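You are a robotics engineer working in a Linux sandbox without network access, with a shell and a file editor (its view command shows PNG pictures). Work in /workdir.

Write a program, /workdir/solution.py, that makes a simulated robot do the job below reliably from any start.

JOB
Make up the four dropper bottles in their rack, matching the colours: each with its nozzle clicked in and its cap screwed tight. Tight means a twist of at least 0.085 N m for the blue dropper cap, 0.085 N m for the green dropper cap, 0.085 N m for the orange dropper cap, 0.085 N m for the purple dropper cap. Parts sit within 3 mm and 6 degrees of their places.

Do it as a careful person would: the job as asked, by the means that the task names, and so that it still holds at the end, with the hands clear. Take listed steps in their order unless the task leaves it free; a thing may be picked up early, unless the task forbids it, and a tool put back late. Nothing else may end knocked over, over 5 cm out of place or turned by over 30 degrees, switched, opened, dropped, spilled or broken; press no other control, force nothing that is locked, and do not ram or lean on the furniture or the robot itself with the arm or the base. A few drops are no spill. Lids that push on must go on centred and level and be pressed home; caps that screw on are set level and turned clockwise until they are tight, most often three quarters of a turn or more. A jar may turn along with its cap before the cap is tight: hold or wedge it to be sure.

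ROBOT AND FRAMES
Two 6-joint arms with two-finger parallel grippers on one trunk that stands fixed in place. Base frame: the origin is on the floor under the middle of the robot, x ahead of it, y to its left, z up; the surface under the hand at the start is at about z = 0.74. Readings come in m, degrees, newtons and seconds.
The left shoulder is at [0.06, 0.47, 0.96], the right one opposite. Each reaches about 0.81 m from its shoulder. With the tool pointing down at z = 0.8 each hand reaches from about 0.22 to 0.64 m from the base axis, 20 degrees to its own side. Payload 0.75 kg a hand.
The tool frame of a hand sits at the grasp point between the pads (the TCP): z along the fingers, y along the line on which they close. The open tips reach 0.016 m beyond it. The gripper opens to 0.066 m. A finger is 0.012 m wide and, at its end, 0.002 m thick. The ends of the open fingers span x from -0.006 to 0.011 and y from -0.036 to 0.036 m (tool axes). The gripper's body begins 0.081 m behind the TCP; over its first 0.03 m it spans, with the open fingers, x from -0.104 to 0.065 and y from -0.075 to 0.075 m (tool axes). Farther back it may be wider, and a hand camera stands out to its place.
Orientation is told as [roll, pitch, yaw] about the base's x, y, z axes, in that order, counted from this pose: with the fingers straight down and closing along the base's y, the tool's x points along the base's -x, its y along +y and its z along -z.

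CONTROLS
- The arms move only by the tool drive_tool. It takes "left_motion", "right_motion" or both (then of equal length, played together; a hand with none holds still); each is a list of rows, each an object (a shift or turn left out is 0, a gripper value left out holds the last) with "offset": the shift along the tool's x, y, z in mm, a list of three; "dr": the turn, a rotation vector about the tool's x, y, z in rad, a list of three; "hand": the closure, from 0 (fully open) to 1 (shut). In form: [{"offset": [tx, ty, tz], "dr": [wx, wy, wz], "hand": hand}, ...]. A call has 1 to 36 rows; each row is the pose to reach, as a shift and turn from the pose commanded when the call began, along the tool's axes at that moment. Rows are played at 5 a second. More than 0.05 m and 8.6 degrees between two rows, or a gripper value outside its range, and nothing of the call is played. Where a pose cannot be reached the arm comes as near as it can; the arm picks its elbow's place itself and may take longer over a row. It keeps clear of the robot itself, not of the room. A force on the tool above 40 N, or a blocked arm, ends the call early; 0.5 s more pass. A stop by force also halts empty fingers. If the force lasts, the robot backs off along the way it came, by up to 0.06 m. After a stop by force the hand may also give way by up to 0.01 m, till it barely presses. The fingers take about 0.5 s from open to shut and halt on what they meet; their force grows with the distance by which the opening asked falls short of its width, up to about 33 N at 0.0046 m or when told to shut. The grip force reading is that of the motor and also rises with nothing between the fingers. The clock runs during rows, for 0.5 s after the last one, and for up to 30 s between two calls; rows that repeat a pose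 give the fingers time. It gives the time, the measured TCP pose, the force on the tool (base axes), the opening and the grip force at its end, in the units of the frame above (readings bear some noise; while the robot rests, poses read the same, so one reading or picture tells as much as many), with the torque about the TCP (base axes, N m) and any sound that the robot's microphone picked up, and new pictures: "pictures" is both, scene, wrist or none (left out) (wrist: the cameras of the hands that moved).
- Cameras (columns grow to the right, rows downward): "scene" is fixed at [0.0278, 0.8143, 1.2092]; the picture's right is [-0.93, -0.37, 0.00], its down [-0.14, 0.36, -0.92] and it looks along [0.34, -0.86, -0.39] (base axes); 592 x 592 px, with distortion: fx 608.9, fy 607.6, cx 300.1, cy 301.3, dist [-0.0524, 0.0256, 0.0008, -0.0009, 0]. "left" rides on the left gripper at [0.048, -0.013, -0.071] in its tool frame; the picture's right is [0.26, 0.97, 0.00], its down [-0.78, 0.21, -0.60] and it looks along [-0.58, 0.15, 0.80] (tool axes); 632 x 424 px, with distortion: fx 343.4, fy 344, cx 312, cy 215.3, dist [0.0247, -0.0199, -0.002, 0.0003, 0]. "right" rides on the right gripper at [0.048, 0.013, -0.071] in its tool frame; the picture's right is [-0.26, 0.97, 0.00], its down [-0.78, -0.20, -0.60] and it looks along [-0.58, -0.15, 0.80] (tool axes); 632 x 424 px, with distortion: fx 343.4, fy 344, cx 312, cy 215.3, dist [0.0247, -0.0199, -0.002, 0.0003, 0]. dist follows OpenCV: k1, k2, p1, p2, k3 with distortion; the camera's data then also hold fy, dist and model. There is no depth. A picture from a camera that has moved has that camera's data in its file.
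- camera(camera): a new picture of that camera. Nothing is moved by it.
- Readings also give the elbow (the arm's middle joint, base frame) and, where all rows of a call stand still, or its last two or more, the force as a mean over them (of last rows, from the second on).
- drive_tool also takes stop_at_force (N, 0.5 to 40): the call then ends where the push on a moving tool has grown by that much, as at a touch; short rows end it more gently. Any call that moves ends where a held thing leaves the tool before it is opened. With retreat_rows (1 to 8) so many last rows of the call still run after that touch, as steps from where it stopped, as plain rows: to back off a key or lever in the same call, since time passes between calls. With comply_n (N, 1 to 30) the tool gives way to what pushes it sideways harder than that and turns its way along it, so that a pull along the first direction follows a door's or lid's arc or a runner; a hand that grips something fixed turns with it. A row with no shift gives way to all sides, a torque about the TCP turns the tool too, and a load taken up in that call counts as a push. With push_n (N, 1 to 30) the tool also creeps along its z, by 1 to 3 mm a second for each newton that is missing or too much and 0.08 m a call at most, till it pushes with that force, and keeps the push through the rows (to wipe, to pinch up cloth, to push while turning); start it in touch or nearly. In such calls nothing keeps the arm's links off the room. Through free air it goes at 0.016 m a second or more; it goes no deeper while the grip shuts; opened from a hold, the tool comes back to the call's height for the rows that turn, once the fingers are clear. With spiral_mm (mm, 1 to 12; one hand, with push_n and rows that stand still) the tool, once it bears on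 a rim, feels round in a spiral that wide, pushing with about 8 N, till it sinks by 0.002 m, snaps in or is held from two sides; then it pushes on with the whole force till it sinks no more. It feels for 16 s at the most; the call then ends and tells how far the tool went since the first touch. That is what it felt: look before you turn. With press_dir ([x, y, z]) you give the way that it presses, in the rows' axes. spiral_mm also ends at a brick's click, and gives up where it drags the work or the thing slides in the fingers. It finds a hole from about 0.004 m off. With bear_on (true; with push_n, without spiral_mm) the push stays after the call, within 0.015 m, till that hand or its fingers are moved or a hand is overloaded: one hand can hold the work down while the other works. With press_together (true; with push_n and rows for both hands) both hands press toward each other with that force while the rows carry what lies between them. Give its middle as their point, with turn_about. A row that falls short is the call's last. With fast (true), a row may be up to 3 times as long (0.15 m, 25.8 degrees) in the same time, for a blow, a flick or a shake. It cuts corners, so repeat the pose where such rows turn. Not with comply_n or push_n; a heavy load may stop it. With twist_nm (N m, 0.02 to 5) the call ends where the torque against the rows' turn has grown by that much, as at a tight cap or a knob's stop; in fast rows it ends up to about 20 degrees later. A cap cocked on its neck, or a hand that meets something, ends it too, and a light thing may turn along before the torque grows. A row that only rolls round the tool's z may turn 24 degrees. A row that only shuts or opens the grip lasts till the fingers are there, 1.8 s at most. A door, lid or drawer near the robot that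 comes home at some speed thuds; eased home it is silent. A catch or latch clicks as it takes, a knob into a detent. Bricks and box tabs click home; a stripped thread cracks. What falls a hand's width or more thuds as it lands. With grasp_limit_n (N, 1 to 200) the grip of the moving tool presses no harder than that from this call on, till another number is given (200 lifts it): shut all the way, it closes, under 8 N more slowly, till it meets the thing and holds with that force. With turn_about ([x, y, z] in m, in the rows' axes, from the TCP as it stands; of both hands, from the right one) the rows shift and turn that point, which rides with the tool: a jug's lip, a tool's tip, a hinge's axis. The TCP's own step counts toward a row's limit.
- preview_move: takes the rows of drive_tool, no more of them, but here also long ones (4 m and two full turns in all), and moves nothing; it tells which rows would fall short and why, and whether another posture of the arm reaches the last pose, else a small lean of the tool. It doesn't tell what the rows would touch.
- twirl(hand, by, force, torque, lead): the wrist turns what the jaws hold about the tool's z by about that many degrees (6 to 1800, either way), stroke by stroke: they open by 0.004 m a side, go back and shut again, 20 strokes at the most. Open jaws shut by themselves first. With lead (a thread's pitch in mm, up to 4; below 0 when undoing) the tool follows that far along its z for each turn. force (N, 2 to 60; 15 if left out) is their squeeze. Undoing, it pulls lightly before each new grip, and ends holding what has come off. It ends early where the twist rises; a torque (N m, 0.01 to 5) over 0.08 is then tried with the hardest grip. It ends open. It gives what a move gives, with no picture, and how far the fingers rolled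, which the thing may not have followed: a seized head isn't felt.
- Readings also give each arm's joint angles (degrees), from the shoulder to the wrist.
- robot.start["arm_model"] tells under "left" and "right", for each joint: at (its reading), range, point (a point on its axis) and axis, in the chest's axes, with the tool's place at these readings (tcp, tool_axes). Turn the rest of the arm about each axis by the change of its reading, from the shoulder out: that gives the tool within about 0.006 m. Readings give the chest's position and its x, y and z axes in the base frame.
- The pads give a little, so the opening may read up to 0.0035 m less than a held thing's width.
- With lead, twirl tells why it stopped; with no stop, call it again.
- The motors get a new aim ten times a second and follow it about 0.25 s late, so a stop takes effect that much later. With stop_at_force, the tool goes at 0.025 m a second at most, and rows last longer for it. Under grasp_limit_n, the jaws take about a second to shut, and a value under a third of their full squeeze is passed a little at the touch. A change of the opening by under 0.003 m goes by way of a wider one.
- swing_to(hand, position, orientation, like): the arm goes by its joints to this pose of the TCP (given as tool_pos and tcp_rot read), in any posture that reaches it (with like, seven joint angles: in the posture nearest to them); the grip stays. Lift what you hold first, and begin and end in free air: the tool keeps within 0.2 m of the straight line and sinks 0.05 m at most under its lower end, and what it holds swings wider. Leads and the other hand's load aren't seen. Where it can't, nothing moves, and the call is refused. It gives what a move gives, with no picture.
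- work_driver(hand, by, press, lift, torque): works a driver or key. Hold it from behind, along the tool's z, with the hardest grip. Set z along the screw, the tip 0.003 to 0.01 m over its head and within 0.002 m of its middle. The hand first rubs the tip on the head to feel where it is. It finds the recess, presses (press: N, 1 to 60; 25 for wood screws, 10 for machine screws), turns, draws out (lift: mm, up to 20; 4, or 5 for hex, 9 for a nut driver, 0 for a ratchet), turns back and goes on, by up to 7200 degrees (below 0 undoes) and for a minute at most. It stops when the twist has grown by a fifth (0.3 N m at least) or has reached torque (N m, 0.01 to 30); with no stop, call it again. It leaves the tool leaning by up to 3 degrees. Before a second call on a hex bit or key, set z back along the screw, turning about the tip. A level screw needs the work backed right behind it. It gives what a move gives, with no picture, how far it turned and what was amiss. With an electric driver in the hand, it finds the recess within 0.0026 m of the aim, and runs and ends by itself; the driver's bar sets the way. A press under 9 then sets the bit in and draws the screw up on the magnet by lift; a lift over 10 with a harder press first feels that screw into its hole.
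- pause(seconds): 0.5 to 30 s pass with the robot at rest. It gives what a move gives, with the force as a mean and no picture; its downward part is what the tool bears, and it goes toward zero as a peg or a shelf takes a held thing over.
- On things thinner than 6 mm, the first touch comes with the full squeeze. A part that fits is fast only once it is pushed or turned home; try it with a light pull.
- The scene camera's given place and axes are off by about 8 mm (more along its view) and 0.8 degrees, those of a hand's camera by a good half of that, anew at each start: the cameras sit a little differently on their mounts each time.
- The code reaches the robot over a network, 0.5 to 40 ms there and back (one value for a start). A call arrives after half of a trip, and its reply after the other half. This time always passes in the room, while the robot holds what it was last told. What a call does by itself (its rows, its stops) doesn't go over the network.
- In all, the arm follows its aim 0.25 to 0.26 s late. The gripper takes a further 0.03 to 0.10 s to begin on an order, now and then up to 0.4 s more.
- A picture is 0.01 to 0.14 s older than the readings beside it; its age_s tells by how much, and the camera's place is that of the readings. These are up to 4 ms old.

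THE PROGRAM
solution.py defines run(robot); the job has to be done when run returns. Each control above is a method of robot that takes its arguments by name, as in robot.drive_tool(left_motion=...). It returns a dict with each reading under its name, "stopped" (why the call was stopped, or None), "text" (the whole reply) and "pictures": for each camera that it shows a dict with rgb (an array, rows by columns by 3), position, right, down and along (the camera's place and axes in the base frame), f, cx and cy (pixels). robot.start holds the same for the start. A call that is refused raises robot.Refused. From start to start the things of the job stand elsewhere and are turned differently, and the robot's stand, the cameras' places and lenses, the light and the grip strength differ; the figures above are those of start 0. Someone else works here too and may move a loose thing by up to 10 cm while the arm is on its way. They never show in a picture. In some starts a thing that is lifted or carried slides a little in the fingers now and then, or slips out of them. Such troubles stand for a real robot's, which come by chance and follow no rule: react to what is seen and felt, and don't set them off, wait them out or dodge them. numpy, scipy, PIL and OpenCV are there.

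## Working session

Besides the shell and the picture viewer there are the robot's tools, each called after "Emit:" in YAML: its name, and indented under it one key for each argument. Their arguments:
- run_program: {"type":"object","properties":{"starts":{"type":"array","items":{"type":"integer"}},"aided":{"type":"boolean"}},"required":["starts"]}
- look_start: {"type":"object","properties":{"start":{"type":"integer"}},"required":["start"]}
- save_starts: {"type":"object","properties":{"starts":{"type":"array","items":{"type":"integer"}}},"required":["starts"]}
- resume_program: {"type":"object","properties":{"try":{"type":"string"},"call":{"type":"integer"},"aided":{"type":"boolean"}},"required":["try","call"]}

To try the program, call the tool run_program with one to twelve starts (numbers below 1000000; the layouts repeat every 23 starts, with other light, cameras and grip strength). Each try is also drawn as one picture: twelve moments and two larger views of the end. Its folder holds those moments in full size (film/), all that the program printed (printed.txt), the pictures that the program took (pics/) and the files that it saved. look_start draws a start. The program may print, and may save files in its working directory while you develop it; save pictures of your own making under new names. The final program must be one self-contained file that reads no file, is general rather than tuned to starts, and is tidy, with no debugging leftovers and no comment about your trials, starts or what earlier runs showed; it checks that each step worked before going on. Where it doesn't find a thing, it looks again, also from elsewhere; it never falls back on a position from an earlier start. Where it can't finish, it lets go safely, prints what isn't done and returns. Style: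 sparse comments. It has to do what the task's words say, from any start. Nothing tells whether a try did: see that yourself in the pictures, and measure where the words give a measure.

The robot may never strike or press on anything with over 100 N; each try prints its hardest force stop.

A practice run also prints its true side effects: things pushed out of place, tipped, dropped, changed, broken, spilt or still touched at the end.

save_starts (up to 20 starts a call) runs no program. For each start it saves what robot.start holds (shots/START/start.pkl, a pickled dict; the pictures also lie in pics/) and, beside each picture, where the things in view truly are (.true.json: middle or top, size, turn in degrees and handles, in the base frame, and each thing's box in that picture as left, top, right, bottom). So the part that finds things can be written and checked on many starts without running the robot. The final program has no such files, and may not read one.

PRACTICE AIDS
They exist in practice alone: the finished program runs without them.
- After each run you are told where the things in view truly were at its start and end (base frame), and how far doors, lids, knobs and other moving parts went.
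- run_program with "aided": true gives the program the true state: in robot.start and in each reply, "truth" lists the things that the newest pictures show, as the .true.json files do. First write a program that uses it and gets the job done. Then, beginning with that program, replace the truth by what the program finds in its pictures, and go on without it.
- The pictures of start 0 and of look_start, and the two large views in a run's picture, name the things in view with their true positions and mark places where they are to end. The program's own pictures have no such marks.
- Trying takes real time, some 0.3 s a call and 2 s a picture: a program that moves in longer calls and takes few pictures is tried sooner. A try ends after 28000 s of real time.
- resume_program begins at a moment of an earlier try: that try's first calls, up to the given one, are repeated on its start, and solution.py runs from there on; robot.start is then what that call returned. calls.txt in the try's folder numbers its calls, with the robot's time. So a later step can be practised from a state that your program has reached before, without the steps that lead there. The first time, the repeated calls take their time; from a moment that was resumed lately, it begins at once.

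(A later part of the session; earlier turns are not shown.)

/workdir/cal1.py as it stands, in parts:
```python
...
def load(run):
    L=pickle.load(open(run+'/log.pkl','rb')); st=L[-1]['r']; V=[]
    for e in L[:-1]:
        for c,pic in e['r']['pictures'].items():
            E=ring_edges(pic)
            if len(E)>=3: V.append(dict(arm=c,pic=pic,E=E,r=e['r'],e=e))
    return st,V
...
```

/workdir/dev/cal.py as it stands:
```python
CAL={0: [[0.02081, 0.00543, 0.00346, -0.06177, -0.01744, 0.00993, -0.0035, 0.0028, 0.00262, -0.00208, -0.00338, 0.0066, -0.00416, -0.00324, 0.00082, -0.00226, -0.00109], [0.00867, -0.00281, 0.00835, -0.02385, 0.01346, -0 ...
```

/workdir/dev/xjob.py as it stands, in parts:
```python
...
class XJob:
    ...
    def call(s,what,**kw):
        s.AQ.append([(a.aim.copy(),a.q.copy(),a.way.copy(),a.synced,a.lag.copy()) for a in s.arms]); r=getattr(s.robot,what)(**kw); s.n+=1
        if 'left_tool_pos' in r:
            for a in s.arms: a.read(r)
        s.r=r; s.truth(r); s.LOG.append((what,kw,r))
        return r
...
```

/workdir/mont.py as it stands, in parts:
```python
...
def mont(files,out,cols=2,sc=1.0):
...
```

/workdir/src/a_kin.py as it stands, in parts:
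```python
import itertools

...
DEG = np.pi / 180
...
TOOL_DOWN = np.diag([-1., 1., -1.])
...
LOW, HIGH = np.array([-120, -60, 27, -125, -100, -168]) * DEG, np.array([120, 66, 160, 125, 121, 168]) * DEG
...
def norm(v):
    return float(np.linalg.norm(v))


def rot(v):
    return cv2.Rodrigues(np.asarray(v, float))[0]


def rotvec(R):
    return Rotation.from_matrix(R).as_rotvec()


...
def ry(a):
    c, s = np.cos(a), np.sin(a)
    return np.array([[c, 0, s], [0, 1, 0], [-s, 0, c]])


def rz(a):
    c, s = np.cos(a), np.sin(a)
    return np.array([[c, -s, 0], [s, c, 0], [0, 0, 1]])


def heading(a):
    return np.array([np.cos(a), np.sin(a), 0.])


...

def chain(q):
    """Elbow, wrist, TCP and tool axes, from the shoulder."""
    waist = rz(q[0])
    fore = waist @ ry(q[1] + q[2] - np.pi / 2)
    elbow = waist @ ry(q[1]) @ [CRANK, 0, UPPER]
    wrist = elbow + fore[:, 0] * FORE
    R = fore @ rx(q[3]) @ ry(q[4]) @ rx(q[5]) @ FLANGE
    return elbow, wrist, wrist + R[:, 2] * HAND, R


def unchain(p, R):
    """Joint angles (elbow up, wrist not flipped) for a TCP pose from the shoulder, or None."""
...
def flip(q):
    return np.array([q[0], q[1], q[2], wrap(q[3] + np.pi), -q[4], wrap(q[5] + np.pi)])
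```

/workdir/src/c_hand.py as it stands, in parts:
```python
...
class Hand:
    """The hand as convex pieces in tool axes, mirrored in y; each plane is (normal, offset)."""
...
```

Emit:
resume_program:
  try: "runs/015_start4"
  call: 150
  aided: true

```text
start 4: the program ran to its end; ended at 225 s after 62 calls; force stops 0; side effects: drop bottle green is still touched; picture: runs/016_start4/film.png
truly, at the start (base frame, m): dropper rack middle [0.463, 0.049, 0.751], turned -90.0 degrees; blue dropper bottle middle [0.388, 0.194, 0.774], turned -1.0 degrees; green dropper bottle middle [0.545, 0.198, 0.774], turned 35.0 degrees; orange dropper bottle middle [0.446, 0.514, 0.774], turned 62.0 degrees; purple dropper bottle middle [0.307, 0.2, 0.774], turned -166.0 degrees; blue dropper nozzle middle [0.577, 0.024, 0.752], turned -136.0 degrees; blue dropper cap middle [0.462, -0.259, 0.762], turned 116.0 degrees; green dropper nozzle middle [0.34, -0.073, 0.752], turned 56.0 degrees; green dropper cap middle [0.365, 0.081, 0.758], turned 152.0 degrees; orange dropper nozzle middle [0.597, 0.103, 0.752], turned 156.0 degrees; orange dropper cap middle [0.448, -0.116, 0.758], turned -164.0 degrees; purple dropper nozzle middle [0.6, -0.073, 0.752], turned -139.0 degrees; purple dropper cap middle [0.568, -0.248, 0.762], turned -69.0 degrees; job tray middle [0.475, 0.347, 0.746], turned -90.0 degrees; job tray middle [0.485, -0.277, 0.748], turned -74.0 degrees
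truly, at the end (base frame, m): dropper rack middle [0.463, 0.05, 0.751], turned -90.0 degrees; blue dropper bottle middle [0.388, 0.194, 0.774], turned -1.0 degrees; green dropper bottle middle [0.466, 0.08, 0.78], turned -54.0 degrees; orange dropper bottle middle [0.446, 0.514, 0.774], turned 62.0 degrees; purple dropper bottle middle [0.307, 0.2, 0.774], turned -166.0 degrees; blue dropper nozzle middle [0.577, 0.024, 0.752], turned -136.0 degrees; blue dropper cap middle [0.462, -0.259, 0.762], turned 116.0 degrees; green dropper cap middle [0.467, 0.08, 0.821], turned 172.0 degrees; orange dropper nozzle middle [0.597, 0.103, 0.752], turned 156.0 degrees; purple dropper cap middle [0.568, -0.248, 0.762], turned -69.0 degrees; leaflet middle [0.743, 0.065, 0.873], turned -89.0 degrees; job tray middle [0.475, 0.347, 0.746], turned -90.0 degrees; job tray middle [0.485, -0.277, 0.748], turned -74.0 degrees
```

```bash
cd /workdir; cut -c1-220 runs/016_start4/out.txt
```

```text
[7] at t=149.9 p=[464.7  77.9 827.3] z=[  0.9 -32.6] q6=84 F=[-3.9  1.9  1.9] T=[-0.04 -0.12  0.1 ] w=0.0357 ff=0.0  ([0.465, 0.078, 0.822], 41.0, 0) ([0.465, 0.079, 0.78], -52.0, 0)
8 grip miss [-0.1 -0.3  0.4] Tz 0.15 -0.08 Fz 2.5 lag [ 0.04 -0.48 -0.52 -0.12  0.12  0.05] w 0.0211 23.7 cap 41.0 0.822 1 bot -52.0  
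9  turn miss [-0.7  0.2 -0.3] Tz 0.24 -0.07 Fz 2.6 lag [-0.17 -0.17 -1.19  0.27  0.58  0.14] w 0.0211 22.9 cap 2.0 0.822 1 bot -52.0  
11 back miss [-0.4 -0.4 -2.9] Tz -0.17 -0.06 Fz -5.5 lag [-0.04 -2.13  0.05 -0.34 -0.22  0.08] w 0.032 0.1 cap 2.0 0.822 1 bot -52.0  
12 grip miss [-0.4 -0.1 -2.4] Tz -0.13 -0.07 Fz -1.1 lag [-0.07 -1.99 -0.14 -0.16 -0.09 -0.1 ] w 0.0207 22.7 cap 2.0 0.822 0 bot -52.0  
13  turn miss [-1.2  0.4 -2.5] Tz 0.21 -0.1 Fz -0.2 lag [ 0.07 -0.36 -1.23 -0.3   0.54  0.14] w 0.0207 22.6 cap -38.0 0.822 1 bot -52.0  
15 back miss [-0.3  0.2 -0.7] Tz -0.2 -0.1 Fz -5.7 lag [-0.11 -2.04  0.04 -0.31 -0.43 -0.23] w 0.0321 0.0 cap -39.0 0.822 1 bot -52.0  
16 grip miss [-0.3  0.3 -0.7] Tz -0.24 -0.1 Fz -0.3 lag [-0.11 -1.95 -0.19 -0.09 -0.14 -0.2 ] w 0.0208 22.9 cap -38.0 0.822 1 bot -52.0  
17  turn miss [-0.6  0.7 -1.4] Tz 0.24 -0.12 Fz 0.5 lag [-0.12 -0.14 -1.76 -0.06  0.91  0.41] w 0.0207 23.1 cap -78.0 0.822 0 bot -52.0  
19 back miss [-0.3  0.4 -1.2] Tz -0.2 -0.05 Fz -6.0 lag [-0.11 -2.13  0.1  -0.51 -0.5   0.18] w 0.0317 0.1 cap -78.0 0.821 1 bot -52.0  
20 grip miss [ 0.2  0.2 -1.1] Tz -0.2 -0.04 Fz -1.4 lag [-0.03 -2.04 -0.07 -0.54 -0.04  0.47] w 0.0207 22.9 cap -77.0 0.822 1 bot -52.0  
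21  turn miss [-0.3  0.6 -1.3] Tz 0.2 -0.07 Fz 0.4 lag [-0.15 -0.31 -1.57 -0.05  0.71  0.44] w 0.0207 22.9 cap -117.0 0.821 1 bot -52.0  
23 back miss [-0.2  0.1 -0.1] Tz -0.16 -0.05 Fz -5.3 lag [-0.1  -2.05  0.01 -0.39 -0.43  0.07] w 0.0319 0.1 cap -117.0 0.821 1 bot -52.0  
24 grip miss [-0.1  0.3 -0.1] Tz 0.13 -0.07 Fz -0.6 lag [-0.05 -1.9  -0.29 -0.34  0.02  0.17] w 0.0209 23.4 cap -117.0 0.821 1 bot -52.0  
25  turn miss [-0.1  0.3 -0.7] Tz 0.2 -0.03 Fz 2.4 lag [-0.18 -0.69 -0.91  0.02  0.07  0.47] w 0.0209 23.0 cap -158.0 0.821 1 bot -52.0  
27 back miss [ 0.5 -0.2 -1.3] Tz -0.22 -0.14 Fz -5.9 lag [-0.12 -2.35  0.36 -0.57 -0.61  0.07] w 0.0316 0.1 cap -158.0 0.821 1 bot -52.0  
28 grip miss [-0.   0.7 -1. ] Tz -0.12 -0.08 Fz -0.6 lag [-0.07 -1.97 -0.32 -0.43  0.06  0.2 ] w 0.0206 23.4 cap -157.0 0.821 1 bot -52.0  
29  turn miss [-0.4  1.4 -0.9] Tz 0.36 -0.14 Fz 0.1 lag [-0.01 -0.26 -1.84  0.19  0.87  0.07] w 0.0206 23.2 cap -167.0 0.821 1 bot -52.0  
30  turn miss [ 0.5  0.5 -1.2] Tz 0.37 -0.07 Fz -0.1 lag [-0.09 -0.64 -1.32 -0.02  0.37  0.5 ] w 0.0205 22.9 cap -177.0 0.821 1 bot -52.0  
31  turn miss [-0.1  0.2 -1.1] Tz 0.45 -0.18 Fz 0.0 lag [-0.03 -0.64 -1.44 -0.24  0.58  1.04] w 0.0205 23.2 cap 175.0 0.821 1 bot -52.0  
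32  turn miss [-0.3  0.4 -0.8] Tz 0.48 -0.12 Fz -0.5 lag [-0.07 -0.7  -1.41 -0.47  0.51  1.92] w 0.0208 22.8 cap 174.0 0.821 1 bot -52.0  
34 back miss [-0.1  0.7  0.1] Tz -0.18 -0.13 Fz -5.6 lag [-0.18 -2.02 -0.23 -0.05 -0.18 -0.78] w 0.0315 0.0 cap 175.0 0.821 1 bot -52.0  
35 grip miss [-0.3  1.  -0. ] Tz -0.13 -0.04 Fz -0.9 lag [-0.17 -1.92 -0.44  0.02  0.03 -0.71] w 0.0211 23.2 cap 174.0 0.821 0 bot -52.0  
36  turn miss [-0.2 -0.4  0.7] Tz 0.47 -0.19 Fz -0.9 lag [-0.06 -0.64 -1.34 -0.09  0.33  0.95] w 0.0211 23.0 cap 174.0 0.821 1 bot -53.0  
37  turn miss [-1.2 -1.7  0.9] Tz 0.4 -0.08 Fz 0.4 lag [ 0.16 -0.58 -1.27 -0.11  0.3   0.95] w 0.0208 22.5 cap 174.0 0.821 1 bot -53.0  
38  turn miss [-2.4 -2.9  1. ] Tz 0.36 -0.15 Fz -0.8 lag [ 0.55 -0.48 -1.26 -0.14  0.31  0.78] w 0.0201 23.0 cap 174.0 0.821 1 bot -53.0  
39  turn miss [-3.5 -3.7  0.8] Tz 0.27 -0.26 Fz 1.1 lag [ 0.39 -0.43 -1.16 -0.23  0.2   0.67] w 0.0193 23.1 cap 174.0 0.821 1 bot -53.0  
41 back miss [ 0.1 -0.8 -0.4] Tz -0.18 -0.12 Fz -6.3 lag [-0.1  -2.25  0.12 -0.16 -0.33 -0.36] w 0.0316 0.1 cap 174.0 0.821 1 bot -53.0  
42 grip miss [-0.  -0.6 -0.6] Tz -0.27 -0.16 Fz -0.5 lag [-0.07 -2.11 -0.25  0.11  0.13 -0.39] w 0.0208 23.3 cap 174.0 0.821 0 bot -53.0  
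43  turn miss [-0.2 -1.2 -0.2] Tz 0.46 -0.17 Fz -0.4 lag [ 0.4  -0.53 -1.27  0.07  0.5   1.7 ] w 0.0206 23.2 cap 174.0 0.821 1 bot -53.0  
44  turn miss [-1.1 -1.  -0. ] Tz 0.44 -0.17 Fz -0.2 lag [ 0.58 -0.48 -1.33  0.    0.59  1.36] w 0.0205 23.0 cap 174.0 0.821 0 bot -53.0  
45  turn miss [-1.7 -2.   0.2] Tz 0.46 -0.28 Fz 0.2 lag [ 0.8  -0.73 -0.87  0.05  0.1   1.65] w 0.0202 22.9 cap 173.0 0.821 1 bot -53.0  
46  turn miss [-2.6 -2.8  0.6] Tz 0.45 -0.19 Fz -0.3 lag [ 0.28 -0.52 -1.13  0.05  0.34  1.54] w 0.0202 23.2 cap 173.0 0.821 2 bot -54.0  
48 back miss [-0.1 -0.2 -0.9] Tz -0.21 -0.04 Fz -6.9 lag [-0.19 -2.43  0.29 -0.04 -0.69 -0.5 ] w 0.0323 0.0 cap 173.0 0.821 2 bot -54.0  
49 grip miss [-0.1  0.4 -0.5] Tz -0.27 -0.08 Fz -0.4 lag [-0.12 -2.12 -0.17 -0.15 -0.09 -0.34] w 0.0206 22.4 cap 173.0 0.821 1 bot -54.0  
50  turn miss [-0.4 -0.3 -0.3] Tz 0.44 -0.08 Fz 0.9 lag [ 0.65 -0.7  -0.9  -0.04  0.04  1.58] w 0.0207 22.7 cap 173.0 0.821 1 bot -54.0  
51  turn miss [-1.  -1.4 -0. ] Tz 0.43 -0.13 Fz 0.4 lag [ 0.83 -0.73 -0.85 -0.02  0.06  1.47] w 0.0203 23.0 cap 173.0 0.821 1 bot -54.0  
52  turn miss [-1.3 -1.4  0.1] Tz 0.46 -0.28 Fz 0.1 lag [ 1.02 -0.44 -1.44  0.2   0.67  1.52] w 0.0206 23.9 cap 173.0 0.821 1 bot -54.0  
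53  turn miss [-1.2 -0.3  0.4] Tz 0.43 -0.09 Fz 0.3 lag [-0.04 -0.39 -1.44  0.08  0.47  1.27] w 0.0204 22.9 cap 173.0 0.821 1 bot -54.0  
55 back miss [-0.5  0.1  1.1] Tz -0.21 -0.06 Fz -4.6 lag [-0.05 -2.03 -0.07 -0.39 -0.3   0.08] w 0.0317 0.0 cap 173.0 0.821 1 bot -54.0  
56 grip miss [-0.5  0.6  1. ] Tz 0.12 -0.07 Fz 0.3 lag [-0.07 -1.87 -0.45 -0.12  0.12 -0.15] w 0.0208 23.0 cap 173.0 0.821 0 bot -54.0  
57  turn miss [-0.7 -1.   1.1] Tz 0.41 -0.24 Fz 0.3 lag [ 1.   -0.3  -1.45  0.18  0.58  1.36] w 0.0207 23.0 cap 172.0 0.821 0 bot -54.0  
58  turn miss [-1.6 -2.   1.2] Tz 0.42 -0.32 Fz 1.3 lag [ 1.14 -0.3  -1.37  0.61  0.35  1.14] w 0.0207 23.1 cap 172.0 0.821 0 bot -54.0  
59  turn miss [-2.5 -2.9  1.2] Tz 0.34 -0.27 Fz 2.3 lag [ 1.57 -0.24 -1.2   0.42  0.19  0.95] w 0.02 22.8 cap 172.0 0.821 1 bot -54.0  
60  turn miss [-3.6 -4.1  1.2] Tz 0.28 -0.16 Fz 2.7 lag [ 0.5  -0.19 -0.97  0.22 -0.    0.91] w 0.0198 22.5 cap 172.0 0.821 1 bot -55.0  
62 back miss [-0.1  0.7 -0.6] Tz -0.22 -0.03 Fz -5.8 lag [-0.18 -2.07 -0.37  0.23 -0.04 -0.85] w 0.0322 0.0 cap 172.0 0.821 1 bot -54.0  
```

```bash
cd /workdir; cat cal1.py | head -60; cat cal3.py; cat dev/e3.py
```

```text
from b0 import *
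from scipy.optimize import least_squares
from scipy.ndimage import map_coordinates
COL=['blue','green','orange','purple']
HUE={'blue':(100,118),'green':(50,85),'orange':(3,19),'purple':(125,155)}
def K(pic): return np.array([[pic['f'],0,pic['cx']],[0,pic['fy'],pic['cy']],[0,0,1.]])
def rays(pic,uv): 
    n=cv2.undistortPoints(np.asarray(uv,float).reshape(-1,1,2),K(pic),pic['dist']).reshape(-1,2)
    return np.c_[n,np.ones(len(n))]
def ring_edges(pic):
    rgb=pic['rgb']; hsv=cv2.cvtColor(rgb,cv2.COLOR_RGB2HSV); out={}
    f=rgb.astype(np.float32); gray=f.mean(2)
    for c in COL:
        m=((hsv[...,0]>=HUE[c][0])&(hsv[...,0]<=HUE[c][1])&(hsv[...,1]>80)&(hsv[...,2]>35)).astype(np.uint8)
        cs,h=cv2.findContours(m,cv2.RETR_CCOMP,cv2.CHAIN_APPROX_NONE); best=None
        for i,k in enumerate(cs):
            if h[0][i][3]<0 or len(k)<40: continue
            o=cs[h[0][i][3]]; a,b=cv2.contourArea(k),cv2.contourArea(o)
            if not .45<a/b<.8: continue
            if best is None or b>best[0]: best=(b,o,k)
        if best is None: continue
        (cx,cy),(a,b),an=cv2.fitEllipse(best[1]); an=np.radians(an); t=np.linspace(0,2*np.pi,60,endpoint=False)
        Rm=np.array([[np.cos(an),-np.sin(an)],[np.sin(an),np.cos(an)]])
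        P=(np.c_[a/2*np.cos(t),b/2*np.sin(t)])@Rm.T+[cx,cy]; N=(np.c_[b*np.cos(t),a*np.sin(t)])@Rm.T; N/=np.linalg.norm(N,axis=1)[:,None]
        s=np.linspace(-2.5,3.5,25); ch={'blue':0,'green':0,'orange':2,'purple':1}[c]
        prof=map_coordinates(f[...,ch],[P[:,1,None]+N[:,1,None]*s,P[:,0,None]+N[:,0,None]*s],order=1)
        g=np.clip(np.diff(prof,axis=1),0,None)**2; sm=(s[1:]+s[:-1])/2
        ok=prof[:,-1]-prof.min(1)>25
        e=(g*sm).sum(1)/(g.sum(1)+1e-9)
        out[c]=rays(pic,(P+N*e[:,None])[ok])
    return out
def campose(pic): return pic['position'],np.c_[pic['right'],pic['down'],pic['along']]
def load(run):
    L=pickle.load(open(run+'/log.pkl','rb')); st=L[-1]['r']; V=[]
    for e in L[:-1]:
        for c,pic in e['r']['pictures'].items():
            E=ring_edges(pic)
            if len(E)>=3: V.append(dict(arm=c,pic=pic,E=E,r=e['r'],e=e))
    return st,V
def resid(p,R,E,rack,yaw,sp,rad):
    u=np.array([np.cos(yaw),np.sin(yaw),0]); o=[]
    for c,r in E.items():
        d=r@R.T; t=(0.762-p[2])/d[:,2]; X=p+d*t[:,None]-rack-u*sp*(COL.index(c)-1.5)
        o.append((np.hypot(X[:,0],X[:,1])-rad)/t*343)
    return np.concatenate(o)
if __name__=='__main__':
  for run in ['runs/005_start0','runs/005_start4','runs/005_start22']:
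    st,V=load(run); t=things(st)['dropper rack']; print(run,len(V))
    for v in V:
        p,R=campose(v['pic'])
        def f(x): return resid(p+x[:3],Rot.from_rotvec(x[3:6]).as_matrix()@R,v['E'],t['centre'],np.radians(t['yaw']),0.056,x[6])
        s=least_squares(f,[0,0,0,0,0,0,.0225],x_scale=[.001]*3+[.01]*3+[.001]); s=least_squares(f,s.x,loss='soft_l1',f_scale=.3,x_scale=[.001]*3+[.01]*3+[.001])
        n=v['arm']; tp=np.array(v['r'][n+'_tool_pos']); Rt=rpy2R(v['r'][n+'_tcp_rot'])
        dt=p+s.x[:3]+Rot.from_rotvec(s.x[3:6]).apply(tp-p)-tp
        if run[-1]=='0': print(n[0],np.round(v['r'][n+'_joint angles']).astype(int),'dTCP',np.round(dt*1000,1),'rot',np.round(np.degrees(s.x[3:6]),1),'tool',np.round(np.degrees(Rt.T@s.x[3:6]),1),'rad %.2f rms %.2f'%(s.x[6]*1000,np.std(s.fun)),len(v['E']))
from cal2 import goodviews,resid,things
import types
exec(open('src/a_kin.py').read()+open('src/b_arm.py').read())
out={}
for run in ['runs/005_start0','runs/005_start4','runs/005_start22']:
    st,V=goodviews(run); t=things(st)['dropper rack']
    job=types.SimpleNamespace(robot=types.SimpleNamespace(start=st)); A={n:Arm(job,n) for n in('left','right')}
    for v in V:
        a=A[v['arm']]; pic=v['pic']; R=rot(rotvec(np.c_[pic['right'],pic['down'],pic['along']]))@a.mount_R.T
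        v['q']=unchain(pic['position']-R@a.mount_p-a.shoulder,R)
    sig=np.r_[np.array([1,1,1,2.5,1.5,2.5])*DEG,[.004]*3,[.3*DEG]*2,[.005]*3,[.4*DEG]*3]
    def f(x,pr=True):
        A['left'].set_errors(x[:17]*sig); A['right'].set_errors(x[17:34]*sig)
        o=[resid(*A[v['arm']].camera(v['q']),{c:r[::5] for c,r in v['E'].items()},t['centre'],np.radians(t['yaw']),.058,x[34]*.001) for v in V]
        return np.concatenate(o+[x[:34]]) if pr else [np.std(k).round(2) for k in o]
    s=least_squares(f,np.r_[np.zeros(34),21.4]); print(run,s.x[34],*f(s.x,False))
    out[int(run.split('start')[1])]=[(s.x[:17]*sig).round(5).tolist(),(s.x[17:34]*sig).round(5).tolist()]
open('dev/cal.py','w').write('CAL='+repr(out)+'\n')
import pickle
np.set_printoptions(precision=2,suppress=True,linewidth=150)
def run(robot):
    n='left'; sg=np.array([-1,1,1,-1,1,-1]); sh=np.array([.06,.47,.96]); LOG=[]
    rd=lambda r:np.array(r[n+'_joint angles'])[[0,1,3,4,5,6]]*sg*DEG
    def rq(r): return unchain(np.array(r[n+'_tool_pos'])-sh,Rotation.from_euler('xyz',r[n+'_tcp_rot'],degrees=True).as_matrix()@TOOL_DOWN)
    def swing(q):
        _,_,p,R=chain(q); like=(q*sg/DEG).tolist(); like.insert(2,0.)
        r=robot.swing_to(hand=n,position=(p+sh).tolist(),orientation=Rotation.from_matrix(R@TOOL_DOWN).as_euler('xyz',degrees=True).tolist(),like=like)
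        return r
    def step(qc,q,hold=0):
        _,_,p0,R0=chain(qc); _,_,p,R=chain(q)
        return robot.drive_tool(left_motion=[{'offset':(R0.T@(p-p0)*1000).tolist(),'dr':rotvec(R0.T@R).tolist()}]*(1+hold))
    q=rd(robot.start); r=swing(q); print('swing same',r['clock'],(q-rd(r))/DEG, r['stopped'],[k for k in r if k not in robot.start])
    qc=unchain(np.array([.40,.10,.88])-sh,rz(-45*DEG)@TOOL_DOWN); r=swing(qc); print('swing',r['clock'],(qc-rd(r))/DEG,(rq(r)-rd(r))/DEG)
    for k in range(3):
        r=step(qc,qc); print('rest',r['clock'],(qc-rq(r))/DEG,r[n+'_tool_pos'])
    r=robot.pause(seconds=3); print('pause',(qc-rq(r))/DEG,r[n+'_tool_pos'])
    q0=qc.copy()
    for d in [1]*14+[-1]*28+[1]*20:
        q=qc+d*0.15*DEG*np.array([1,1,1,1,1,1]); r=step(qc,q); qc=q
        LOG.append((qc-q0,rd(r)-q0,rq(r)-q0,r[n+'_contact_force'],r[n+'_wrist_torque']))
    r=swing(qc); print('swing same',r['clock'],(qc-rd(r))/DEG)
    pickle.dump(LOG,open('log.pkl','wb'))
```

```bash
cd /workdir; ls runs/008_start4/pics/*.png | xargs -n1 basename | tr '\n' ' '; python3 - <<'EOF'
import glob,cv2
from mont import mont
f=sorted(glob.glob('runs/008_start4/pics/*_left.png'))[1:]
mont([cv2.imread(x)[0:300,120:500] for x in f],'v/m.png',6,0.62)
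EOF
```

```text
000_left.png 000_right.png 000_scene.png 004_left.png 006_left.png 021_left.png 027_left.png 041_left.png 042_left.png 044_left.png 064_left.png 066_left.png 069_left.png 084_left.png 088_left.png 089_left.png 090_left.png 111_left.png 113_left.png 127_left.png 143_left.png 
```

View /workdir/v/m.png

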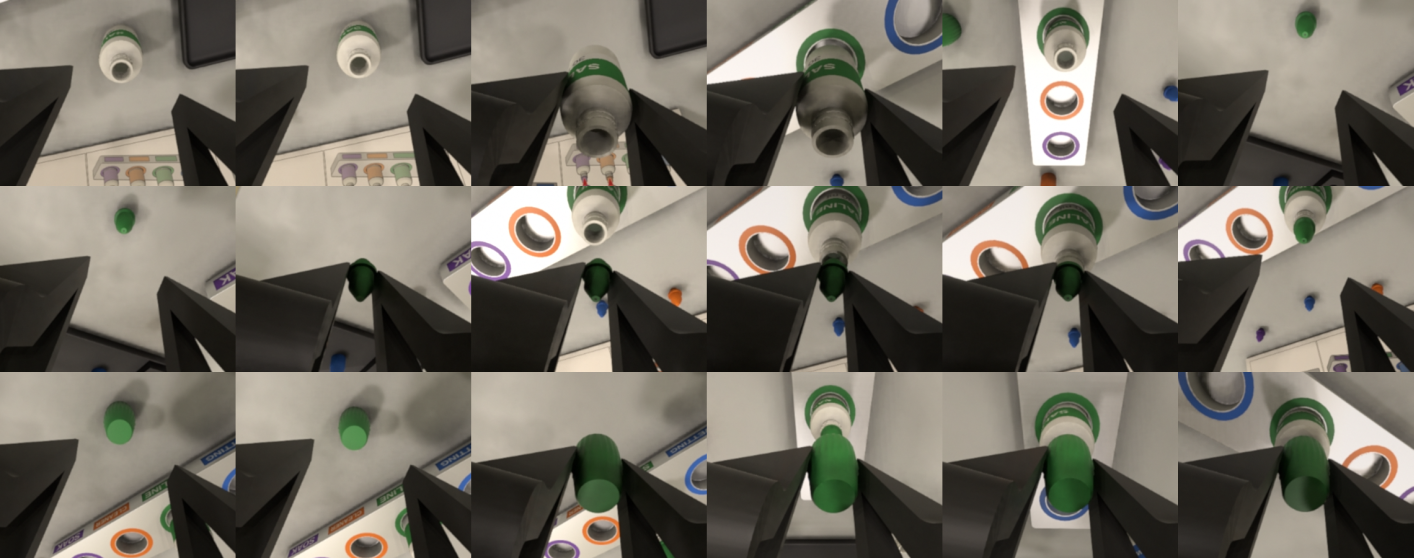

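```bash
cd /workdir; python3 - <<'EOF'
import glob,cv2,json,numpy as np
from mont import mont
mont([f'shots/{s}/pics/000_{"left" if s%2 else "right"}.png' for s in range(0,30)],'v/m.png',6,0.38)
H={c:[] for c in('blue','green','orange','purple')}; casts=[]
for s in range(30):
  for cam in('left','right'):
    im=cv2.imread(f'shots/{s}/pics/000_{cam}.png')[...,::-1].astype(np.float32)
    mx,mn=im.max(2),im.min(2); g=im[(mx>90)&(mx<245)&(mx-mn<.25*mx)]
    w=np.median(g/g.mean(1,keepdims=True),0); casts.append(np.r_[w,np.median(g)])
    hsv=cv2.cvtColor(im/w/255,cv2.COLOR_RGB2HSV) if 0 else cv2.cvtColor((im/w/255).astype(np.float32),cv2.COLOR_RGB2HSV)
    for t in json.load(open(f'shots/{s}/pics/000_{cam}.true.json'))['things']:
        n=t['name'].split()
        if n[-1] in('cap','nozzle') and t.get('box'):
            l,u,r,b=[int(x) for x in t['box']]; p=hsv[max(u,0):b,max(l,0):r].reshape(-1,3); p=p[(p[:,1]>.4)&(p[:,2]>.15)]
            if len(p)>30: H[n[0]].append(np.median(p,0))
np.set_printoptions(precision=2,suppress=True)
print(np.percentile(casts,[0,50,100],axis=0))
for c,h in H.items(): print(c,len(h),np.percentile(h,[3,50,97],axis=0).T.tolist().__repr__()[:0],np.percentile(h,[3,50,97],axis=0).T.ravel())
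EOF
```

```text
[[  0.95   1.     0.86 122.  ]
 [  1.03   1.02   0.95 147.5 ]
 [  1.12   1.05   1.01 181.  ]]
blue 52  [219.66 220.92 222.16   0.6    0.66   0.74   0.28   0.39   0.62]
green 55  [122.95 126.25 129.45   0.44   0.5    0.58   0.21   0.29   0.51]
orange 57  [20.65 22.65 24.15  0.66  0.74  0.82  0.38  0.49  0.62]
purple 51  [265.09 267.11 268.34   0.46   0.55   0.61   0.27   0.33   0.48]
```

View /workdir/v/m.png

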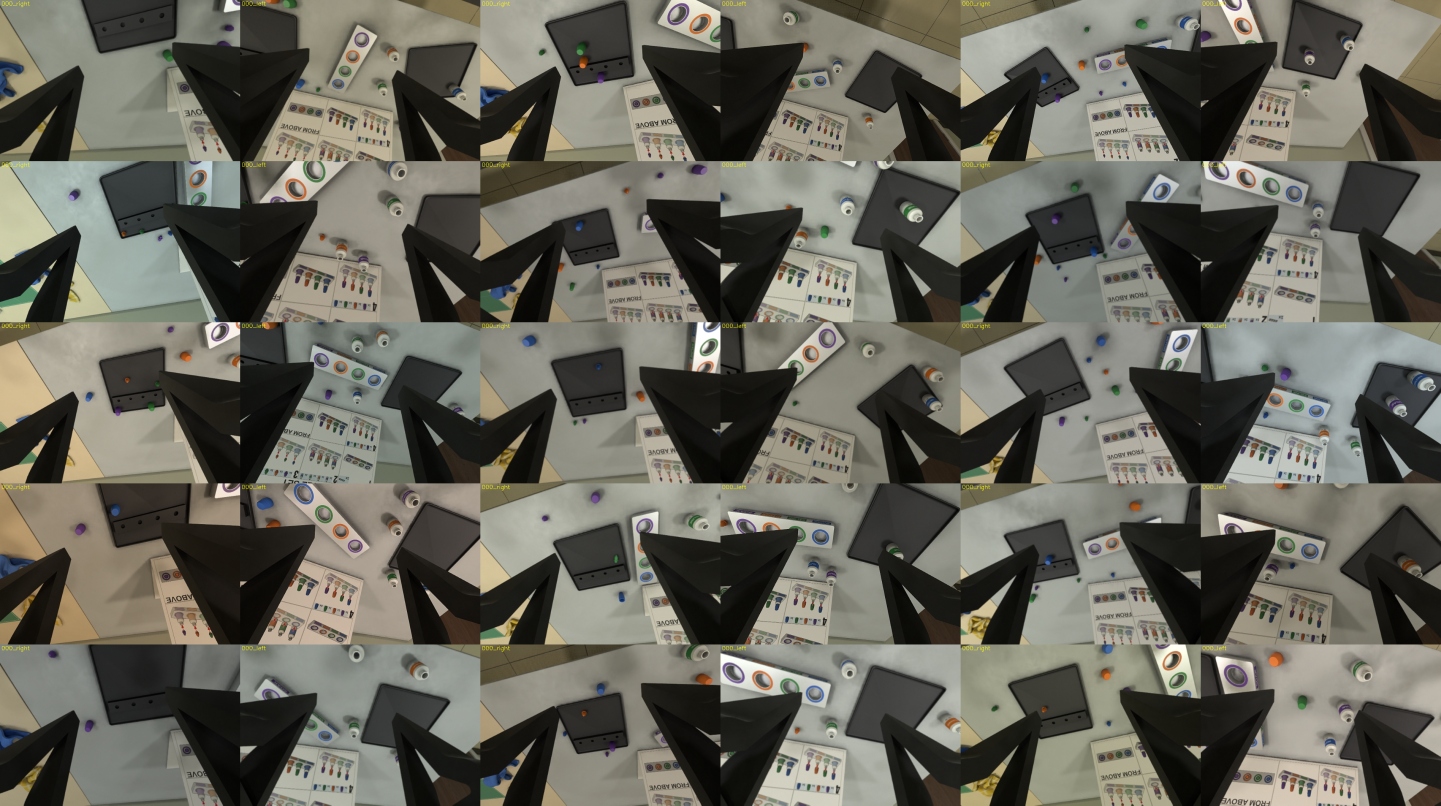

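```bash
cd /workdir; mkdir -p old; cp -r src old/src1; python3 - <<'EOF'
s=open('src/a_kin.py').read()
s=s.replace('''def chain(q):''','''def bearing(v):
    return float(np.arctan2(v[1], v[0]))


def tool(azimuth, tilt=0., spin=0.):
    """Tool axes for fingers that point along an azimuth, tilted up from straight down."""
    return rz(azimuth) @ ry(-tilt) @ rz(spin) @ TOOL_DOWN


def frame(axis):
    """Axes whose z is the given one."""
    return rz(bearing(axis)) @ ry(np.arccos(np.clip(axis[2], -1, 1))) @ rz(-bearing(axis))


def circle(n):
    t = np.arange(n) * 2 * np.pi / n
    return np.c_[np.cos(t), np.sin(t), 0 * t]


class Fault(Exception):
    """A step did not work."""


def chain(q):''')
open('src/a_kin.py','w').write(s)
EOF
cat > src/b_arm.py <<'EOF'


class Arm:
    """One arm: calibrated kinematics, and motion that allows for sag and joint friction."""

    STIFFNESS = np.array([43., 265., 227., 10.6, 37., 10.4])

    def __init__(self, job, name):
        self.job, self.name = job, name
        start = job.robot.start
        model, chest = start['arm_model'][name], np.array(start['chest position'])
        self.side = 1 if name == 'left' else -1
        self.signs = np.array([-self.side, 1, 1, -self.side, 1, -self.side])
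        self.shoulder = chest + model['point'][1]
        pic, axes = start['pictures'][name], np.array(model['tool_axes'])
        self.mount_p = axes @ (pic['position'] - chest - model['tcp'])
        self.mount_R = rot(rotvec(axes @ np.c_[pic['right'], pic['down'], pic['along']]))
        self.set_errors(np.zeros(17))
        self.lag = np.array([[-.12, -1.9, -.7, -.15, -.35, -.15], [.12, -.35, .1, .15, .05, .15]]) * DEG
        self.way = np.zeros(6)
        self.read(start)
        self.aim, self.synced = self.q.copy(), False
        self.closure, self.held = 0., None

    def set_errors(self, e):
        """Joint zeros, shift and tilt of the arm's foot, shift and turn of the camera."""
        self.errors, self.zero = e, e[:6]
        self.foot_p, self.foot_R = self.shoulder + e[6:9], rot([e[9], e[10], 0])
        self.cam_p, self.cam_R = self.mount_p + e[11:14], self.mount_R @ rot(e[14:17])

    def joints_at(self, p, R, joints):
        """Joint angles finer than their readings."""
        q = unchain(p - self.shoulder, R)
        q = flip(q) if q is not None and joints[4] < 0 else q
        return q if q is not None and abs(q - joints).max() < DEG else joints

    def read(self, reply):
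        n = self.name
        R = Rotation.from_euler('xyz', reply[n + '_tcp_rot'], degrees=True).as_matrix() @ TOOL_DOWN
        joints = np.array(reply[n + '_joint angles'])[[0, 1, 3, 4, 5, 6]] * self.signs * DEG
        self.q = self.joints_at(reply[n + '_tool_pos'], R, joints)
        self.width, self.squeeze = reply[n + '_grip_width'], reply[n + '_finger_force']
        self.force, self.torque = np.array(reply[n + '_contact_force']), np.array(reply[n + '_wrist_torque'])

    def links(self, q):
        elbow, wrist, p, R = chain(q + self.zero)
        F = self.foot_R
        return self.foot_p + F @ elbow, self.foot_p + F @ wrist, self.foot_p + F @ p, F @ R

    def pose(self, q=None):
        return self.links(self.q if q is None else q)[2:]

    def camera(self, q):
        p, R = self.pose(q)
        return p + R @ self.cam_p, R @ self.cam_R

    def facing(self, p):
        return bearing(p - self.shoulder)

    def solve(self, p, R, near=None):
        """Joint readings for a true pose, well clear of limits and singular postures, or None."""
        q = unchain(self.foot_R.T @ (p - self.foot_p), self.foot_R.T @ R)
        if q is None:
            return None
        flipped = abs(q[3]) > np.pi / 2 if near is None else near[4] < 0
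        q = (flip(q) if flipped else q) - self.zero
        return q if np.all(q > LOW) and np.all(q < HIGH) and abs(q[4]) > 14 * DEG else None

    def jacobian(self, q):
        p, R = self.pose(q)
        moved = [self.pose(q + 1e-5 * d) for d in np.eye(6)]
        return np.array([np.r_[a - p, rotvec(B @ R.T)] for a, B in moved]).T / 1e-5

    def line(self, p, R, q=None, step=0.012):
        """Joint path along a straight line to a pose, or None."""
        p0, R0 = self.pose(q)
        turn = rotvec(R0.T @ R)
        n = int(max(1, np.ceil(norm(p - p0) / step), np.ceil(norm(turn) / (5 * DEG))))
        near = self.q if q is None else q
        path = [self.solve(p0 + (p - p0) * k / n, R0 @ rot(turn * k / n), near) for k in range(1, n + 1)]
        return None if any(q is None for q in path) else path

    def swing(self, q):
        """Go by the joints. This also sets the commanded pose afresh; rows count from it."""
        self.way = np.where(abs(q - self.q) > 0.5 * DEG, np.sign(q - self.q), 0)
        aim = q + np.choose((self.way + 1).astype(int), [self.lag[0], self.lag.mean(0), self.lag[1]])
        _, _, p, R = chain(aim)
        reply = self.job.call('swing_to', hand=self.name, position=(p + self.shoulder).tolist(),
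                              orientation=Rotation.from_matrix(R @ TOOL_DOWN).as_euler('xyz', degrees=True).tolist(),
                              like=np.insert(aim * self.signs / DEG, 2, 0.).tolist())
        self.aim, self.synced = aim, not reply['stopped']

    def send(self, aims, closure=None, **options):
        """Play motor aims as rows."""
        rows = [self.aim]
        todo = list(aims)
        while todo:
            (_, _, a, A), (_, _, b, B) = chain(rows[-1]), chain(todo[0])
            if norm(b - a) > 0.04 or norm(rotvec(A.T @ B)) > 8 * DEG:
                todo.insert(0, (rows[-1] + todo[0]) / 2)
            else:
                rows.append(todo.pop(0))
        if closure is not None:
            self.closure = float(np.clip(closure, 0, 1))
        for first in range(1, len(rows), 36):
            _, _, p0, R0 = chain(self.aim)
            motion = []
            for q in rows[first:first + 36]:
                _, _, p, R = chain(q)
                motion.append({'offset': (R0.T @ (p - p0) * 1000).tolist(), 'dr': rotvec(R0.T @ R).tolist(),
                               'hand': self.closure})
            reply = self.job.call('drive_tool', **{self.name + '_motion': motion}, **options)
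            self.aim = q
            if reply['stopped'] or 'out of reach' in reply['text']:
                self.aim, self.synced = self.q + self.lag.mean(0), False
                break

    def follow(self, path, closure=None, **options):
        """Lead each joint by the lag that it has in its direction of travel."""
        aims, last, lead = [], self.q, self.aim - self.q
        travel = np.zeros(6)
        for q in path:
            moving = abs(q - last) > 0.04 * DEG
            way = np.where(moving, np.sign(q - last), self.way)
            turned = way != self.way
            lead = np.where(turned, np.where(way > 0, self.lag[1], self.lag[0]), lead)
            travel = np.where(turned, 0, travel) + abs(q - last)
            aims.append(q + lead)
            last, self.way = q, way
        self.send(aims, closure, **options)

    def grip(self, width, force=200):
        """Open to a width, or shut (width 0) with a limited force."""
        self.send([self.aim] * 2, 1 - width / 0.066, grasp_limit_n=force)
EOF
python3 - <<'EOF'
s=open('/workdir/src/c_hand.py').read()
s+='''
    def hides(self, eye, points, margin):
        """Whether a finger lies between the camera and each point, all in tool axes."""
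        rays = points - eye
        length = np.linalg.norm(rays, axis=1)[:, None]
        along = eye + (rays / length)[:, None] * np.minimum(np.arange(0.02, 0.125, 0.003), length)[:, :, None]
        along[:, :, 1] = abs(along[:, :, 1])
        planes = self.planes[:self.starts[1]]
        return (along @ planes[:, :3].T - planes[:, 3]).max(2).min(1) < margin


@functools.lru_cache(None)
def hand_of(millimetres):
    return Hand(millimetres / 1000)


def hand(width):
    return hand_of(int(round(width * 1000)))
'''
open('/workdir/src/c_hand.py','w').write(s)
s=open('/workdir/src/a_kin.py').read().replace('import itertools','import functools\nimport itertools')
open('/workdir/src/a_kin.py','w').write(s)
EOF
cat > off.py <<'EOF'
import types,pickle,glob
exec(''.join(open(f).read() for f in sorted(glob.glob('/workdir/src/*.py'))))
np.set_printoptions(precision=2,suppress=True,linewidth=170)
st=pickle.load(open('/workdir/shots/4/start.pkl','rb'))
job=types.SimpleNamespace(robot=types.SimpleNamespace(start=st)); L,Rr=Arm(job,'left'),Arm(job,'right')
EOF
cat > t4.py <<'EOF'
from off import *
S=[(-15,.26,1.08,0,-10),(20,.25,1.10,0,10),(50,.33,1.10,0,20),(68,.45,1.06,5,55),(40,.46,1.02,5,10),(12,.42,1.02,5,30),(-12,.42,1.02,0,-35)]
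g=np.mgrid[.24:.73:.04,-.58:.68:.04]; X=np.c_[g[0].ravel(),g[1].ravel(),0*g[0].ravel()+.76]; n=0;nb=0
for a in (L,Rr):
    for az,r,z,t,sp in S:
        A=-a.side*az*DEG; p=a.shoulder*[1,1,0]+heading(A)*r+[0,0,z]; R=tool(A,t*DEG,a.side*sp*DEG); q=a.solve(p,R); 
        if a is L: print(p,None if q is None else q/DEG)
        c,C=a.camera(q); W=(X-c)@C; u=W[:,:2]/W[:,2:]*343
        ok=(abs(u[:,0])<300)&(abs(u[:,1])<200)&~hand(.066).hides(a.cam_p,(X-p)@R,.003)&(np.linalg.norm(W,axis=1)<.55)
        n=n+ok; nb=nb+(ok&(np.hypot(*(X-c).T[:2])/(c[2]-.76)>.4))
for m in(n,nb): print('\n'.join(''.join(str(min(k,9)) for k in r[::-1]) for r in m.reshape(g[0].shape)[::-1]),'\n')
EOF
python3 t4.py
```

```text
[0.31 0.54 1.08] [ 15.   -18.66 105.54   0.    93.12  10.  ]
[0.29 0.38 1.1 ] [-20.   -20.19 103.01   0.    97.18 -10.  ]
[0.27 0.22 1.1 ] [-50.    -5.2   88.42   0.    96.78 -20.  ]
[0.23 0.05 1.06] [-68.    14.66  70.81   0.    89.53 -55.  ]
[0.41 0.17 1.02] [-40.    16.61  75.61   0.    82.78 -10.  ]
[0.47 0.38 1.02] [-12.     8.65  86.86   0.    79.49 -30.  ]
[0.47 0.56 1.02] [12.   12.03 82.06  0.   85.91 35.  ]
12222232100011122221110001232222
02222233000121222222121000332222
01333332111121122221121102233333
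22233443332211112211112233344332
22234323334223333333322433324432
33334344323224444444422323443433
44344445454224444444322454545433
33334444542223455554322245444433
33334334443323564465323344433433
22323332333333342253333333233323
22222112344444433234444443211222
22110000013333444444333210000011
00000000011122444444221110000000 

12222232100011122221110001232222
02222233000121222222121000332222
01333332111121122221121102233333
22233443332211112211112233344332
22234323334223333333322433324432
32223333223224444444422322333322
33233234454114444444211454433322
33334344542112355553211245443433
33223223343323564465323343322322
21212111212222342253222212111212
11110001122333323223333221100011
11100000012221232232122210000001
00000000011111222222111110000000 
```

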